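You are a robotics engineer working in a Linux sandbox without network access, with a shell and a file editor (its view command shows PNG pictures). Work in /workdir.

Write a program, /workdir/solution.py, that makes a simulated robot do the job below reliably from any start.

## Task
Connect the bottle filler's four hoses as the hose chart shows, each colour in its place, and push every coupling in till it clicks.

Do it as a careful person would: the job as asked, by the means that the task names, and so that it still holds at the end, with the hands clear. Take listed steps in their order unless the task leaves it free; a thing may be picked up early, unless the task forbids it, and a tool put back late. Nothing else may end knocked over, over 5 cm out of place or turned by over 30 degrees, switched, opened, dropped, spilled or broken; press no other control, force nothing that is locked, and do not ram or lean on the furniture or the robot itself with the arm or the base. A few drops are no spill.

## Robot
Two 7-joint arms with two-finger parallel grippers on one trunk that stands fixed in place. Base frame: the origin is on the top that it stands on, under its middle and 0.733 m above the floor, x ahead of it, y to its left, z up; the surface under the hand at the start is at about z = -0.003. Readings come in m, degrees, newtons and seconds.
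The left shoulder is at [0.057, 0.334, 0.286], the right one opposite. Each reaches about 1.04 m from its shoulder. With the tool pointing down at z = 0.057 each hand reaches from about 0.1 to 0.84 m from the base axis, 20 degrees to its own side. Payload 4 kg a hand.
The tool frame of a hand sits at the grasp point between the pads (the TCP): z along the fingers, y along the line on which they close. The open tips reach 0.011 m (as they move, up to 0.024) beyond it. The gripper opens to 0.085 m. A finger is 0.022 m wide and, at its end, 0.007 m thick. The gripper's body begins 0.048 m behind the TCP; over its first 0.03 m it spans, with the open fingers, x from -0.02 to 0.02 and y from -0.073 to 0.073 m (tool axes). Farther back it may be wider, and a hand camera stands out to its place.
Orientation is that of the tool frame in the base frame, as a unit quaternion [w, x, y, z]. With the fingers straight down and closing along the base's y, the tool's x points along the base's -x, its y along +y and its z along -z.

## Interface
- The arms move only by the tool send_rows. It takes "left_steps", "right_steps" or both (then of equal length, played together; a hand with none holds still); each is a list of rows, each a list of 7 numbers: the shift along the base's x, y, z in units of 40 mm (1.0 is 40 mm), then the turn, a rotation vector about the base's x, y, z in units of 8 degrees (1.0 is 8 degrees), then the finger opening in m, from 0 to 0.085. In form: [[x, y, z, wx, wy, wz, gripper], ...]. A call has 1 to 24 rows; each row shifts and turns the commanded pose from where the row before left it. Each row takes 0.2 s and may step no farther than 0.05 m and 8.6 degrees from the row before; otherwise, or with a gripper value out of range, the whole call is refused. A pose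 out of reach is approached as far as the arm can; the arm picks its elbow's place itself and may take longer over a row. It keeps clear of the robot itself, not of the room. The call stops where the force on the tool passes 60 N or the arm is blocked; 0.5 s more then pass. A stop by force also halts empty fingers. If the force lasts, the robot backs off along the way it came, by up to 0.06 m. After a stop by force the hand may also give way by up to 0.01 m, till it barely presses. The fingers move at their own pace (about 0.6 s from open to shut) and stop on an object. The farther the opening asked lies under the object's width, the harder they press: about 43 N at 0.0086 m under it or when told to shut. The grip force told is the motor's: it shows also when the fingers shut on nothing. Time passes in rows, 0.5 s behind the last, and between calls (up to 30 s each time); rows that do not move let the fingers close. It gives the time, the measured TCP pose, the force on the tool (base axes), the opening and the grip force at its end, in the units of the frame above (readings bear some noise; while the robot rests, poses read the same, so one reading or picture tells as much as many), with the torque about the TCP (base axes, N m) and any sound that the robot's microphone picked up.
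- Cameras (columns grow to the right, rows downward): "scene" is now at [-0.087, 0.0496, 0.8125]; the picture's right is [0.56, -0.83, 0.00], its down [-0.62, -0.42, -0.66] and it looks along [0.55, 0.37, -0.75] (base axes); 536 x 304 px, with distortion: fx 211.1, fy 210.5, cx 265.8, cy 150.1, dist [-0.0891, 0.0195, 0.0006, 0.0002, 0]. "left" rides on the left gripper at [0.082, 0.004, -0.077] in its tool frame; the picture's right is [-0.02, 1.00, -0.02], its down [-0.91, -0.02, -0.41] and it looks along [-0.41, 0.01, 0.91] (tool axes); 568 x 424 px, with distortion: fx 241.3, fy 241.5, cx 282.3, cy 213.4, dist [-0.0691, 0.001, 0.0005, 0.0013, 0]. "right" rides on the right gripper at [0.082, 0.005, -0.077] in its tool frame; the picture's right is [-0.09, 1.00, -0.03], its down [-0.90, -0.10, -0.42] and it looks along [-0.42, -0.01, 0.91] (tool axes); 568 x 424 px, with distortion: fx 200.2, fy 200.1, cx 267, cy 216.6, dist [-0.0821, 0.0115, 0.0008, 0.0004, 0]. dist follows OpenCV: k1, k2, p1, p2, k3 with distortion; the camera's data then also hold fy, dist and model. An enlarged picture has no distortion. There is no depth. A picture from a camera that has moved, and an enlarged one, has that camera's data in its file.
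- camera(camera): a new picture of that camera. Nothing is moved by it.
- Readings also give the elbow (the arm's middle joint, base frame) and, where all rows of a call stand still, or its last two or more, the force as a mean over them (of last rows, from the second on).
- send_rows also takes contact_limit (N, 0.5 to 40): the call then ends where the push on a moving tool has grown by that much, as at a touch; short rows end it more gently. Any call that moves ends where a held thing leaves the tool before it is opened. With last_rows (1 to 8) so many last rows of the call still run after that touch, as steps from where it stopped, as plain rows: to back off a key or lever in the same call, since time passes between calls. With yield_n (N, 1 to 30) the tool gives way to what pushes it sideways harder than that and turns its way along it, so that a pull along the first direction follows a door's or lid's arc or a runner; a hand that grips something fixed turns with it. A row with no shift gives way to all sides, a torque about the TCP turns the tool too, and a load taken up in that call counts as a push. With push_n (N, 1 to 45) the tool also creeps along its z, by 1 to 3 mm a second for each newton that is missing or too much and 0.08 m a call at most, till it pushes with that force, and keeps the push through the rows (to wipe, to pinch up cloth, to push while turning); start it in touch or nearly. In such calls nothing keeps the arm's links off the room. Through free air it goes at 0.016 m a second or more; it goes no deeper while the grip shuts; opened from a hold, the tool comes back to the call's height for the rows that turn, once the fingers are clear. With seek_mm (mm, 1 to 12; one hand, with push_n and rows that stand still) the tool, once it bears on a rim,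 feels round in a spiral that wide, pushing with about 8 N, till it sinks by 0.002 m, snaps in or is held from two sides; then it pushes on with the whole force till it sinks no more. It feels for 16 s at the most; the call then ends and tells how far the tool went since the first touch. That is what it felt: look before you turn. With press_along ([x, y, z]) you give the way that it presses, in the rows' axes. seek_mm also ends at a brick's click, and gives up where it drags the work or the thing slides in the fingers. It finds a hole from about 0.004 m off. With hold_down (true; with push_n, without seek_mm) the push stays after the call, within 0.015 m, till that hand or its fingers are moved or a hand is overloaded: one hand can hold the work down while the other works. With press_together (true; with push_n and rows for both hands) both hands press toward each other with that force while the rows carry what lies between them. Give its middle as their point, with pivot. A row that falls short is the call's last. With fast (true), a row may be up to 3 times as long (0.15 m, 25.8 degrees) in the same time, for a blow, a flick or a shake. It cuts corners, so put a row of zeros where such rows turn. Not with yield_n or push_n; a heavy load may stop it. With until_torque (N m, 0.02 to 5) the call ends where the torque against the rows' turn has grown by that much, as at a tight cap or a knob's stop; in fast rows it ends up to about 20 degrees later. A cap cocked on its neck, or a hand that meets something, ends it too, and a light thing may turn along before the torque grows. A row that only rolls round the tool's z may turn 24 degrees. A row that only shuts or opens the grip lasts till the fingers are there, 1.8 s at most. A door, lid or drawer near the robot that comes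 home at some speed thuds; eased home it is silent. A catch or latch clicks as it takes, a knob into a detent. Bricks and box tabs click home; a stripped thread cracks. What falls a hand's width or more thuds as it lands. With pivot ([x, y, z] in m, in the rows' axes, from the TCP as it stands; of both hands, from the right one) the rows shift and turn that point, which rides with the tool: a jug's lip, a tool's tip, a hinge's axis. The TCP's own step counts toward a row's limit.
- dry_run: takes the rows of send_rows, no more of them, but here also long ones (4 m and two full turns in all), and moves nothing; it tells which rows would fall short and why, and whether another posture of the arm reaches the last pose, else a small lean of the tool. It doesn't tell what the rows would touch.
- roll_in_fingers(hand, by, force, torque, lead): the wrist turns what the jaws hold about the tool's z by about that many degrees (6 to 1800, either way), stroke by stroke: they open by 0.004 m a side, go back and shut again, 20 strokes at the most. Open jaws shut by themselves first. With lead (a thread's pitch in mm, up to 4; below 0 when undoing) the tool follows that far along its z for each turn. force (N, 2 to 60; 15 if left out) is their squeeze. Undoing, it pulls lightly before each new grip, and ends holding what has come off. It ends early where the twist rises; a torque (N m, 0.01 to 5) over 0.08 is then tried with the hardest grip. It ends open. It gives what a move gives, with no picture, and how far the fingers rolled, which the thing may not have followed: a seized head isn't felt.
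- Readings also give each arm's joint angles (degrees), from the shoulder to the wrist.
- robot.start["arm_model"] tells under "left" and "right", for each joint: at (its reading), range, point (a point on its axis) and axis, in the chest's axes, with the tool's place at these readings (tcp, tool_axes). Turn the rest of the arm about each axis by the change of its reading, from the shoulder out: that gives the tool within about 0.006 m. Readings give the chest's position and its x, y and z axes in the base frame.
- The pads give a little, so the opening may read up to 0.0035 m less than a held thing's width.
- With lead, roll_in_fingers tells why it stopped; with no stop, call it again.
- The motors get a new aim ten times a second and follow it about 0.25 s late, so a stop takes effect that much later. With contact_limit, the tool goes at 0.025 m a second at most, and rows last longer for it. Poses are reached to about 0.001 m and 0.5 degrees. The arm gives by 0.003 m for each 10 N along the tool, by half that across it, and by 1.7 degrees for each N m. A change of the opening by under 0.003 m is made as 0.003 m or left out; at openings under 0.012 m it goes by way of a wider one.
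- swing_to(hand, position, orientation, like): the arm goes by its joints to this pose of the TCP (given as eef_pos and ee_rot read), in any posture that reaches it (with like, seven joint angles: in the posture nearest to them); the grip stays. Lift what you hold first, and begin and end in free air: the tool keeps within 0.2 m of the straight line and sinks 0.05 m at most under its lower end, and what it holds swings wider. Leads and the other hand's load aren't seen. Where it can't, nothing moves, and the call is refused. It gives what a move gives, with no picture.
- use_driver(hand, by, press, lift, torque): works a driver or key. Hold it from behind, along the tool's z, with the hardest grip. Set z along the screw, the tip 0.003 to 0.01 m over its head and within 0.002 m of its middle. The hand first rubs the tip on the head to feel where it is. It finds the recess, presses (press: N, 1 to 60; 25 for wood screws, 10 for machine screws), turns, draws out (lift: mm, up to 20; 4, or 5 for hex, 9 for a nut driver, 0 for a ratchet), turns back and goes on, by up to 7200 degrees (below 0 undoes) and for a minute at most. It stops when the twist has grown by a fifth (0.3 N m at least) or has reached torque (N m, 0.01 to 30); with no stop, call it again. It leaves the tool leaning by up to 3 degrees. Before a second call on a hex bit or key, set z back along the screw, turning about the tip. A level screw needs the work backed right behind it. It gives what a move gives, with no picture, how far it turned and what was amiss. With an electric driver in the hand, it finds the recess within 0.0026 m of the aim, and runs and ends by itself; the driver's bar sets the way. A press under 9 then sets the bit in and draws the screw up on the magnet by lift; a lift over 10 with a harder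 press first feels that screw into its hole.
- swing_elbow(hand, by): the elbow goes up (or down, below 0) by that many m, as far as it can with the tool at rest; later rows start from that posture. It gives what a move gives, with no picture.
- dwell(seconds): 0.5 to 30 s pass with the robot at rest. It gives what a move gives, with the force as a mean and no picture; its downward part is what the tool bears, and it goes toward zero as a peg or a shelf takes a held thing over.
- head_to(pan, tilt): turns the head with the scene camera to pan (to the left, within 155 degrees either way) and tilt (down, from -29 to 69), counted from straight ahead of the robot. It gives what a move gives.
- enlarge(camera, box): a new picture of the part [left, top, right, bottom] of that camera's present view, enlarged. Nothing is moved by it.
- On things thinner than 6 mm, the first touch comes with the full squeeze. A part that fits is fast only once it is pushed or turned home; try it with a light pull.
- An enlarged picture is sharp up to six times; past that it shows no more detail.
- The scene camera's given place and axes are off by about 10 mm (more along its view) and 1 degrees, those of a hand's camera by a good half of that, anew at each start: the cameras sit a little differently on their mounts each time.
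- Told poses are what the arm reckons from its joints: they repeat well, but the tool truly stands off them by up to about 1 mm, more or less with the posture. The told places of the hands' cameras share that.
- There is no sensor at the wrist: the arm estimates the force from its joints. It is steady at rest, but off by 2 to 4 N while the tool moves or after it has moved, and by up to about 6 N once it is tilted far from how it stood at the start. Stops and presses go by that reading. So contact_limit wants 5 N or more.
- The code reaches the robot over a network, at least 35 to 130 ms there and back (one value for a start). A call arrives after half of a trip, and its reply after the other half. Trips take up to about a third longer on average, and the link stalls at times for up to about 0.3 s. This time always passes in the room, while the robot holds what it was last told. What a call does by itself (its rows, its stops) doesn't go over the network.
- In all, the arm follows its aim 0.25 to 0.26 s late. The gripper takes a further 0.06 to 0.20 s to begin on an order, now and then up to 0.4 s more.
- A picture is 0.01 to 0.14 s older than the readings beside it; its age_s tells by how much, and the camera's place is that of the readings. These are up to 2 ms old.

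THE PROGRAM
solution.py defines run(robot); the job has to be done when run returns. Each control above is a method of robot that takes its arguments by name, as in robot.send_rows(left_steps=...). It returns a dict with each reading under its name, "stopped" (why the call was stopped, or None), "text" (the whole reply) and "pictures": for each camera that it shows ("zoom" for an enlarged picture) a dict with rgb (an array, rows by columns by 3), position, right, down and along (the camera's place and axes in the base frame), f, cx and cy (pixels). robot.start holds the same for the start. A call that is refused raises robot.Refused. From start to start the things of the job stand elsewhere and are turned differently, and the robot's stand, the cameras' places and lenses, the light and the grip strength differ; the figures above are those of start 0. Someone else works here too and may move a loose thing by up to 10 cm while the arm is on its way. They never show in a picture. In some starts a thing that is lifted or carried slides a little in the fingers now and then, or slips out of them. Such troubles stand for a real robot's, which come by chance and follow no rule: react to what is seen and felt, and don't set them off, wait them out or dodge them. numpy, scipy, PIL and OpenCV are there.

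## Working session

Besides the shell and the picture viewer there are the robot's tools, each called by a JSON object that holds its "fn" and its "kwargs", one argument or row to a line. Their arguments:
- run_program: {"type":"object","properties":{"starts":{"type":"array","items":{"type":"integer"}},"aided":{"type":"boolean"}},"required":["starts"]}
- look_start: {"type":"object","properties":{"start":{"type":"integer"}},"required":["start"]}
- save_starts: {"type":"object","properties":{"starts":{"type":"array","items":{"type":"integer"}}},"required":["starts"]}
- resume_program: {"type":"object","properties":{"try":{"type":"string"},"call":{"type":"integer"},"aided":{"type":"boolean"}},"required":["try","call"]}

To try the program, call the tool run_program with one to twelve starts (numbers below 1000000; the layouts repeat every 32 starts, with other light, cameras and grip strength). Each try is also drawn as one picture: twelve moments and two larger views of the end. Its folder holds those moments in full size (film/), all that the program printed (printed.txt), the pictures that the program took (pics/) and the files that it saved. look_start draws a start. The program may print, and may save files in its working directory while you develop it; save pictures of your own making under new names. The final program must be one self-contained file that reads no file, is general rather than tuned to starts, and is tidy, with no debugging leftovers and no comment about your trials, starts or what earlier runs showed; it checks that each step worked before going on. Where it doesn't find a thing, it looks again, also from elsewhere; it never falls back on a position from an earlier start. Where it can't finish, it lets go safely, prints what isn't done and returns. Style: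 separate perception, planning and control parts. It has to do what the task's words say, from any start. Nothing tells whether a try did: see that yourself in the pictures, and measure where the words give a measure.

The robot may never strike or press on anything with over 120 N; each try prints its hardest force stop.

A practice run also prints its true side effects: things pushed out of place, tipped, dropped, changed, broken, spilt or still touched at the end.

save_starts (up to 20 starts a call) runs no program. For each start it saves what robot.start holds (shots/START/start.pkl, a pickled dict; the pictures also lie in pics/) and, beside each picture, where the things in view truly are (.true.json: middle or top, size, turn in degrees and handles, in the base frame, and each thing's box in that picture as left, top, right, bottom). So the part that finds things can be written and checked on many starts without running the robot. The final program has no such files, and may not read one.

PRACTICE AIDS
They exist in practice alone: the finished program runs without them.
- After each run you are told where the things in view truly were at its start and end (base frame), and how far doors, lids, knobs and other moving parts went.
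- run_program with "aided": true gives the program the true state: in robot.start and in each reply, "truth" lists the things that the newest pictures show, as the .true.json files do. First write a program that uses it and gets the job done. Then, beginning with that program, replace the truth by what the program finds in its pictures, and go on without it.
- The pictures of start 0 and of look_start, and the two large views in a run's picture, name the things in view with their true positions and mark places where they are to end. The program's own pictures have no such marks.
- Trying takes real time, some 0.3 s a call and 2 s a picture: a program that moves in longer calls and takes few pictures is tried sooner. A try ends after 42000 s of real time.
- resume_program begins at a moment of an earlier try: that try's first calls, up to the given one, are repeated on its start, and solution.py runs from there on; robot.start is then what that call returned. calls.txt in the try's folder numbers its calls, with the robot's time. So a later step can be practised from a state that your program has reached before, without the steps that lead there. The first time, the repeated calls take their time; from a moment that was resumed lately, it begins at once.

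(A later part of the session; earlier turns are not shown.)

```bash
cd /workdir && cat > tmp/line.py <<'E'
import numpy as np
D={600:[(.289,.09),(.395,.099),(.453,.104),(.534,.11),(.584,.113),(.634,.118),(.72,.125),(.787,.131)],
601:[(.296,.094),(.401,.096),(.461,.098),(.54,.101),(.591,.102),(.643,.103),(.726,.106),(.796,.108)],
602:[(.306,.085),(.41,.077),(.472,.072),(.547,.066),(.601,.062),(.654,.057),(.734,.05),(.805,.044)],
603:[(.338,.033),(.443,.025),(.502,.021),(.58,.014),(.632,.01),(.683,.007),(.767,0),(.836,-.006)],
604:[(.31,.094),(.417,.103),(.472,.11),(.556,.116),(.604,.122),(.651,.127),(.741,.137),(.805,.143)],
605:[(.282,.359),(.388,.371),(.445,.377),(.526,.385),(.576,.391),(.626,.397),(.711,.407),(.778,.414)],
606:[(.336,.07),(.443,.075),(.499,.078),(.582,.081),(.631,.084),(.679,.086),(.768,.092),(.833,.094)],
607:[(.313,.062),(.417,.064),(.477,.065),(.555,.067),(.607,.068),(.659,.069),(.742,.07),(.812,.071)],
608:[(.271,.176),(.375,.175),(.437,.177),(.512,.178),(.566,.179),(.62,.179),(.699,.179),(.772,.179)],
609:[(.312,.172),(.418,.178),(.477,.182),(.556,.186),(.607,.189),(.659,.192),(.742,.197),(.811,.201)],
610:[(.278,.002),(.384,-.007),(.441,-.012),(.522,-.019),(.572,-.023),(.622,-.027),(.708,-.034),(.775,-.04)],
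611:[(.294,.083),(.399,.092),(.458,.098),(.535,.105),(.588,.109),(.64,.113),(.722,.118),(.792,.126)]}
for k,v in D.items():
    v=np.array(v);p=np.polyfit(v[:,0],v[:,1],1);print(k,np.round((v[:,1]-np.polyval(p,v[:,0]))*1000,1))
E
python tmp/line.py; cmp solution.py runs/031_start600/solution.py && echo same; tail -n 190 solution.py; ls runs/031_start611/film runs/031_start611/pics | tail -12
```

```text
600 [-0.1  0.3  0.6  0.  -1.  -0.1 -0.1  0.5]
601 [ 0.5 -0.5 -0.3  0.5  0.  -0.5  0.2  0.1]
602 [-0.5  0.   0.1  0.3  0.7  0.1 -0.3 -0.5]
603 [-0.2 -0.1  0.5 -0.4 -0.3  0.7  0.2 -0.4]
604 [ 1.  -0.7  0.8 -1.6 -0.5 -0.2  0.8  0.4]
605 [ 0.2  0.4  0.1 -0.9 -0.5 -0.   0.6  0.1]
606 [ 0.3  0.   0.3 -0.8 -0.2 -0.6  1.1 -0.1]
607 [-0.2 -0.1 -0.2  0.3  0.4  0.4 -0.1 -0.4]
608 [ 0.4 -1.5  0.   0.4  1.   0.5 -0.1 -0.7]
609 [-0.  -0.2  0.4 -0.2 -0.1 -0.1  0.1  0.1]
610 [ 0.2  0.1 -0.1 -0.3 -0.1  0.1  0.3 -0.1]
611 [-0.6 -0.5  0.6  1.1  0.6  0.2 -1.7  0.4]
same

    def let_go(self, above=UP):
        self.hand.set_fingers(max(RELEASE_OPENING, self.hand.opening))
        self.rise(above)

    def pick_up(self, move):
        """Takes the move's coupling; gives it in the tool's frame, or None with the hand withdrawn."""
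        hand, expected = self.hand, move.coupling
        found = self.approach(move) and self.confirm(expected)
        if found:
            grip = replace(move.grip, pose=found.frame.carry(expected.frame.inverse()).carry(move.grip.pose))
            if self.descend(grip):
                held = found.placed(hand.pose.inverse())
                if hand.set_fingers(0.0) and self.holds_barrel():
                    return Coupling(held.colour, held.at * [1, 0, 1], unit(held.ahead * [1, 0, 1]))
        self.let_go(move.grip.above)
        return None

    def carry(self, route):
        return self.hand.follow(route, step=0.016, swing=6.0) and self.holds_barrel()

    def lay_down(self):
        hand = self.hand
        lowest = hand.pose.outward(hand_points(0.017))[:, 2].min()
        hand.touch(hand.pose.shifted(UP * (self.row.frame.at[2] + 0.002 - lowest)))
        self.let_go()

    def push_home(self, move, forces):
        """Pushes harder and harder until the coupling clicks."""
        hand, row = self.hand, self.row
        for force in forces:
            if self.has_clicked() or not hand.push(row.inward, force, row.sockets[move.socket], move.twist):
                break

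    def insert(self, gripped, move):
        """Brings the held coupling so deep into its socket that it stays there."""
        hand, row = self.hand, self.row
        for _ in range(2):
            held = self.check_hold(gripped)
            if held is None:
                return False
            for gap in (0.012, 0.003):
                goal = seated(row, move.socket, held.colour, STEM_LENGTH * row.scale + gap)
                hand.follow([bringing(held, goal, move.roll)], step=0.008)
            self.clicks_before = hand.clicks
            hand.seek(row.inward, ENTERING_FORCE)
            if self.gap(held, move.socket) < 0.85 * STEM_LENGTH * row.scale:
                self.push_home(move, FIRST_FORCES)
            hand.ease_off(row.inward)
            if self.has_clicked() or self.gap(held, move.socket) < 2 * CATCH_GAP:
                return True
            if not self.carry([hand.pose.shifted(-0.015 * row.inward), move.route[-1]]):
                return False
        return False

    def put_back(self, move):
        """Takes whatever is still in the fingers back along the route and lays it down."""
        hand = self.hand
        if hand.width < 0.0015:
            self.let_go()
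            return
        reached = np.argmin([length(pose.at - hand.pose.at) for pose in move.route])
        self.carry(move.route[reached::-1])
        self.lay_down()

    def plug(self, move):
        held = self.pick_up(move)
        if held is None:
            return False
        if self.carry(move.route) and self.insert(held, move):
            self.let_go(leaving(self.row, move.roll))
            return True
        self.put_back(move)
        return False

    def press(self, move):
        hand = self.hand
        if self.approach(move) and self.descend(move.grip) and hand.set_fingers(0.0) and self.holds_barrel():
            self.push_home(move, PRESSING_FORCES)
            hand.ease_off(self.row.inward)
        self.let_go(move.grip.above)
        return self.has_clicked()

    def shift(self, move):
        if self.pick_up(move) is None:
            return False
        carried = self.carry(move.route)
        self.lay_down()
        return carried

    def drag(self, move):
        hand = self.hand
        held = self.approach(move) and self.descend(move.grip) and hand.set_fingers(0.0) and hand.width > 0.0015
        drawn = held and hand.follow(move.route, step=0.012, swing=6.0, contact_limit=18)
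        self.let_go()
        return drawn

    def rake(self, move):
        done = self.approach(move) and self.descend(move.grip) and self.hand.follow(move.route, step=0.01)
        self.rise()
        return done

    def perform(self, move):
        """Makes a move of any kind; the hand ends empty and in free air, whether or not it worked."""
        try:
            return getattr(self, move.kind)(move)
        except self.hand.robot.Refused:
            self.let_go()
            return False


class Job:
    """Looks at the bench and makes the best move, until every coupling has clicked."""

    def __init__(self, hand, row, chart):
        self.hand, self.row, self.chart = hand, row, chart
        self.palette = None
        self.progress = Progress(set(), set(), [], [])

    def survey(self, standpoints):
        hand, row = self.hand, self.row
        region = row.frame.outward([*lattice([-0.12, -0.36, 0.01], [0.63, 0.0, 0.03], 5),
                                    *lattice([-0.02, -0.04, 0.04], [0.52, 0.0, 0.075], 3)])
        views = [hand.look(region, 480) for standpoint in standpoints
                 if hand.travel(viewpoint(hand, row, standpoint, region))]
        if len(views) < 2:
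            return None
        self.palette = self.palette or bench_palette(views, row)
        return Survey(views, self.palette, row)

    def review(self, survey):
        """Puts right what is noted of each socket where the pictures show otherwise."""
        progress = self.progress
        for socket, colour in enumerate(self.chart):
            if all(move.socket != socket for move in progress.moves):
                continue
            gap = survey.seat_gap(socket, colour)
            if survey.is_empty(socket):
                progress.filled.discard(socket)
                progress.clicked.discard(socket)
            elif gap is not None and gap < 2 * CATCH_GAP:
                progress.filled.add(socket)
                # A coupling that sits flush after being pressed twice is home, even if its click went unheard.
                presses = sum(move.kind == "press" and move.socket == socket for move in progress.setbacks)
                if gap < CATCH_GAP / 2 and presses >= 2:
                    progress.clicked.add(socket)
                elif gap > 0.6 * CATCH_GAP and self.hand.clicks < len(progress.clicked):
                    progress.clicked.discard(socket)

    def perform(self, move):
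        fitter, progress = Fitter(self.hand, self.row, self.palette), self.progress
        progress.moves.append(move)
        if not fitter.perform(move):
            progress.setbacks.append(move)
        elif move.socket >= 0:
            progress.filled.add(move.socket)
            if fitter.has_clicked():
                progress.clicked.add(move.socket)

    def connect(self):
        vain_looks = 0
        while vain_looks <= len(SURVEY_STANDPOINTS):
            changes = vain_looks + len(self.progress.setbacks)
            survey = self.survey(SURVEY_STANDPOINTS[changes % len(SURVEY_STANDPOINTS)])
            vain_looks += 1
            if survey is None:
                continue
            self.review(survey)
            if not self.unfinished():
                return
            if len(self.progress.moves) >= MOST_MOVES:
                raise CannotFinish("too many moves have failed")
            for move in Planner(self.hand.kinematics, self.row, self.chart, survey, self.progress).moves()[:1]:
                self.perform(move)
                vain_looks = 0
        raise CannotFinish("no loose coupling can be taken")

    def unfinished(self):
        return [f"{self.chart[socket]} hose in {name}" for socket, name in enumerate(SOCKET_NAMES)
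                if socket not in self.progress.clicked]


def run(robot):
    job = None
    try:
        job = Job(*prepare(robot))
        job.connect()
        print("All four hoses are connected, and every coupling has clicked.")
    except (CannotFinish, robot.Refused) as reason:
        print(f"Stopped: {reason}. Not done: {', '.join(job.unfinished()) if job else 'all hoses'}.")
571_zoom.json
571_zoom.png
572_zoom.json
572_zoom.png
576_zoom.json
576_zoom.png
577_zoom.json
577_zoom.png
578_zoom.json
578_zoom.png
579_zoom.json
579_zoom.png
```

View /workdir/runs/031_start611/film.png

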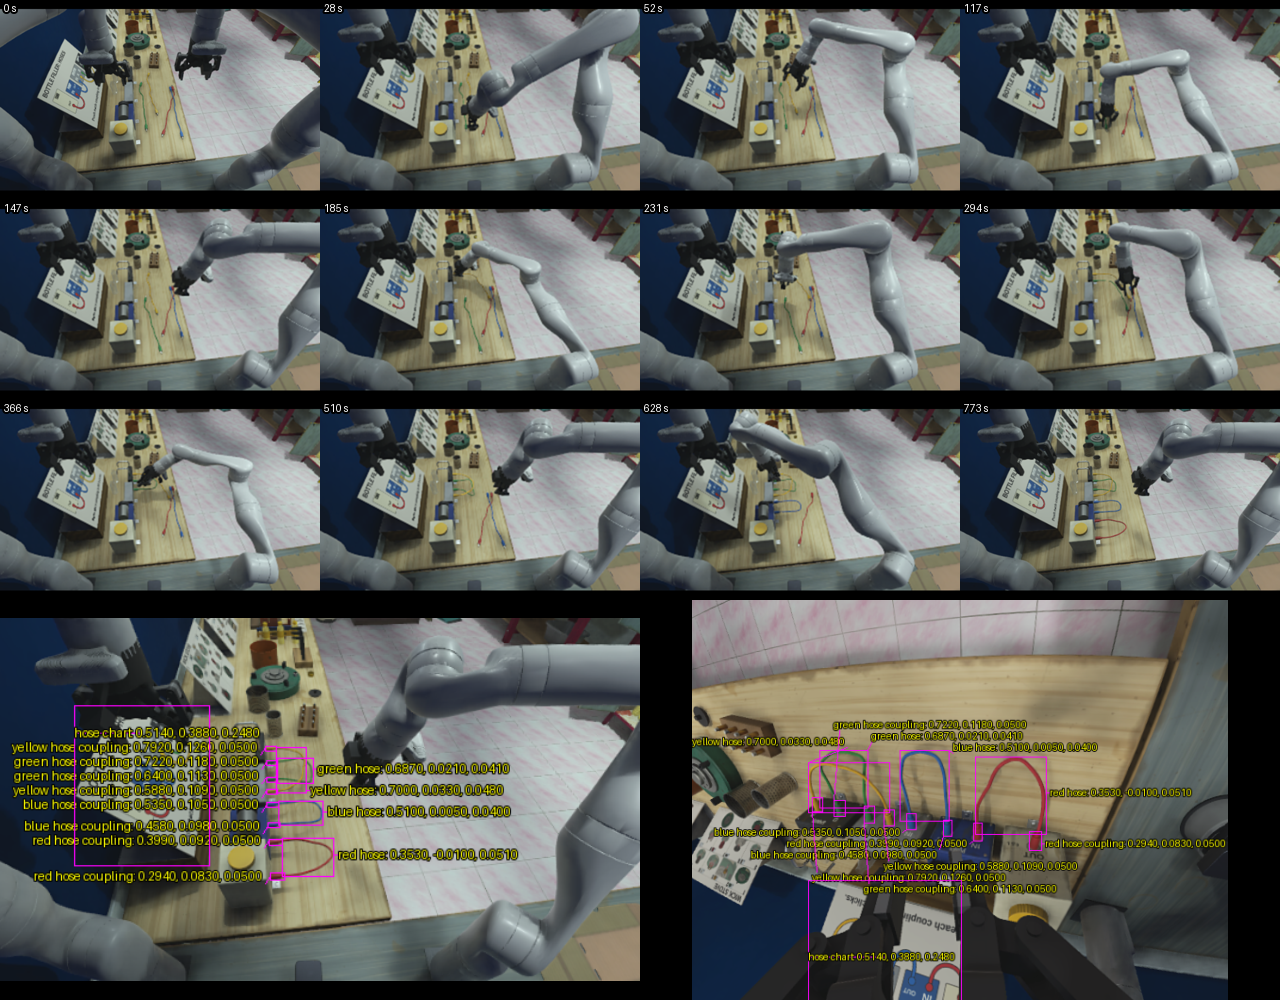

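```bash
cd /workdir && grep -nE '^(CATCH_GAP|STEM_LENGTH|MOST_MOVES)' solution.py; grep -n -A4 'def has_clicked' solution.py; cat dev/multi.py | head -30; cd dev && python rebuild.py 031_605 2>&1 | tail -5
```

```text
430:STEM_LENGTH = 0.016
1129:CATCH_GAP = 0.004
1713:MOST_MOVES = 40
1725:    def has_clicked(self):
1726-        return self.hand.clicks > self.clicks_before
1727-
1728-    def close_sight(self, coupling):
1729-        view = self.hand.look(coupling.frame.outward(lattice([-0.035, -0.022, -0.018], [0.035, 0.022, 0.018])), 700)
from ds import *
# usage: multi.py run:step:view ...
ims=[];L=[]
for a in sys.argv[1:]:
    r,k,w=(a+':0').split(':')[:3]; k=int(k); r=r.replace('_','_start') if 'start' not in r else r
    D=load('/workdir/runs/'+r); row=Row(D['sockets'])
    if w=='p': im=plan_picture(Survey(D['surveys'][k],bench_palette(D['surveys'][0],row),row),row,660)
    else:
        im=bgr(D['surveys'][k][int(w)])[::-1,::-1]; s=min(600/im.shape[1],400/im.shape[0]); im=cv2.resize(im,None,fx=s,fy=s,interpolation=cv2.INTER_AREA)
    ims.append(im); L.append(a)
sheet(ims,'/workdir/tmp/b.png',min(3,len(ims)),1.0,L)
Traceback (most recent call last):
  File "/workdir/dev/rebuild.py", line 16, in <module>
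    while row is None: row=find_row(view(groups[i],600)); i+=1
                                         ~~~~~~^^^
IndexError: list index out of range
```

```bash
cd /workdir/dev && cat rebuild.py; python rebuild.py 031_start605 2>&1 | tail -5
```

```text
# usage: rebuild.py RUN  -> RUN/data.pkl from the pics of a clean run (no joint calibration, no states)
from ds import *
import json,os,re
run='/workdir/runs/'+sys.argv[1]
tiles=[]
for p in sorted(glob.glob(run+'/pics/*_zoom.png'),key=lambda p:int(os.path.basename(p).split('_')[0])):
    t=json.load(open(p[:-3]+'json')); t['rgb']=cv2.imread(p)[...,::-1]; t['n']=int(os.path.basename(p).split('_')[0]); tiles.append(t)
groups=[]
for t in tiles:
    if groups and t['n']==groups[-1][-1]['n']+1: groups[-1].append(t)
    else: groups.append([t])
def view(g,f):
    lo=np.min([[-t['cx']/t['f'],-t['cy']/t['f']] for t in g],0); hi=np.max([[(t['rgb'].shape[1]-t['cx'])/t['f'],(t['rgb'].shape[0]-t['cy'])/t['f']] for t in g],0)
    return View.stitched(g,lo,hi,f)
row=None;i=0
while row is None: row=find_row(view(groups[i],600)); i+=1
none=small_motion(np.zeros(6)); err=none; S=[]
for g in groups[i:i+8]:
    told=view(g,520); v=told.corrected(none,err)
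    for n,s in enumerate(row.sockets):
        p=spot_socket(v,s,row.along,0.022)
        if p is not None: S.append((told,np.zeros((7,6)),n,p))
    row,err,_,miss=calibrate(row,S)
print('miss',miss,row.frame.at,row.scale)
rest=[g for g in groups[i+9:] if len(g)>1]
def plain(x): return dict(rgb=cv2.imencode('.png',x.rgb)[1],clear=cv2.imencode('.png',x.clear)[1],at=x.camera.at,axes=x.camera.axes,f=x.focal,c=x.centre)
surveys=[[view(g,480).corrected(none,err) for g in rest[k:k+3]] for k in range(0,len(rest)-2,3)]
pal=bench_palette(surveys[0],row); states=[]
for k,V in enumerate(surveys):
    s=Survey(V,pal,row)
    filled={n for n in range(8) if not s.is_empty(n)}
    states.append(dict(filled=filled,clicked=set(filled)))
    print(k,rest[3*k][0]['n'],sorted(filled),' '.join(f"{c.colour[0]}{tuple(int(x) for x in np.rint(row.frame.inward(c.at)*100))}".replace(' ','') for c in s.couplings if row.frame.inward(c.at)[1]<-.03 or row.frame.inward(c.at)[2]<.03))
pickle.dump(dict(surveys=[[plain(v) for v in V] for V in surveys],states=states,sockets=row.sockets,side='right' if row.sockets[:,1].mean()<.28 else 'left'),open(run+'/data.pkl','wb'))
17 733 [0, 1, 2, 6] b(38,-25,1) y(53,-15,1) y(19,-26,1) g(21,-24,1)
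18 781 [0, 1, 2, 3, 6] y(53,-15,1) y(19,-26,1) g(21,-24,1)
19 826 [0, 1, 2, 3, 6, 7] y(31,-27,1) g(21,-24,1)
20 872 [0, 1, 2, 3, 4, 6, 7] g(21,-24,1)
21 917 [0, 1, 2, 3, 4, 5, 6, 7] 
```

```bash
cd /workdir/dev && python rebuild.py 031_start605 2>&1 | cut -c1-150; cd .. && cmp solution.py runs/031_start611/solution.py && echo unchanged
```

```text
miss 9.222178903997975e-05 [ 0.2817  0.3686 -0.0041] 0.9291324689064324
0 65 [] r(-1,-10,1) r(31,-23,1) b(9,-18,1) b(44,-24,1) y(41,16,2) y(33,16,2) g(5,-16,1) g(40,-10,1)
1 108 [] r(3,-13,1) r(37,-19,1) b(54,-21,1) b(18,-19,1) y(35,-16,1) y(2,-3,1) g(6,-16,1) g(40,-10,1)
2 149 [] r(-5,-12,1) r(29,-17,1) b(11,-17,1) b(46,-21,1) y(35,-16,1) y(2,-3,1) g(5,-16,1) g(40,-10,1)
3 189 [] r(0,-13,1) r(35,-20,1) b(19,-19,1) b(54,-26,1) y(35,-16,1) y(2,-3,1) g(5,-16,1) g(40,-10,1)
4 228 [] r(-1,-8,1) r(32,-19,1) b(16,-17,1) b(51,-25,1) g(5,-16,1) g(40,-10,1)
5 275 [0] r(26,-18,1) b(10,-17,1) b(45,-23,1) y(35,-16,1) y(2,-3,1) g(5,-16,1) g(40,-10,1)
6 311 [0] r(20,-26,1) b(6,-20,1) b(39,-29,1) y(35,-16,1) y(2,-3,1) g(40,-10,1) g(5,-16,1)
7 346 [0] r(26,-14,1) b(11,-17,1) b(46,-13,1) y(38,18,1) g(5,-16,1) g(40,-10,1)
8 381 [0] r(22,-26,1) b(8,-20,1) b(43,-13,1) y(41,20,-1) g(40,-10,1) g(5,-16,1)
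9 413 [0] r(22,-26,1) b(8,-20,1) b(43,-13,1) y(35,-16,1) y(1,-13,1) g(5,-16,1) g(40,-10,1)
10 448 [0] r(22,-26,1) b(45,-17,1) b(10,-22,1) y(53,-15,1) y(18,-19,1) g(5,-16,1) g(40,-10,1)
11 495 [0, 1] b(8,-19,1) b(43,-18,1) y(53,-15,1) y(41,20,-1) g(40,-10,1) g(5,-16,1)
12 532 [0, 1] b(8,-19,1) b(43,-18,1) y(53,-15,1) y(18,-19,1) g(54,-21,1) g(19,-15,1)
13 580 [0, 1, 2] b(42,-19,1) y(53,-15,1) y(18,-19,1) g(53,-21,1) g(18,-15,1)
14 616 [0, 1, 2] b(42,-19,1) y(53,-15,1) y(18,-19,1) g(53,-22,1) g(18,-16,1)
15 664 [0, 1, 2, 6] b(39,-21,1) y(53,-15,1) y(18,-19,1) g(17,-17,1)
16 699 [0, 1, 2, 6] b(39,-21,1) y(53,-15,1) y(18,-19,1) g(18,-17,1)
17 733 [0, 1, 2, 6] b(38,-25,1) y(53,-15,1) y(19,-26,1) g(21,-24,1)
18 781 [0, 1, 2, 3, 6] y(53,-15,1) y(19,-26,1) g(21,-24,1)
19 826 [0, 1, 2, 3, 6, 7] y(31,-27,1) g(21,-24,1)
20 872 [0, 1, 2, 3, 4, 6, 7] g(21,-24,1)
21 917 [0, 1, 2, 3, 4, 5, 6, 7] 
unchanged
```

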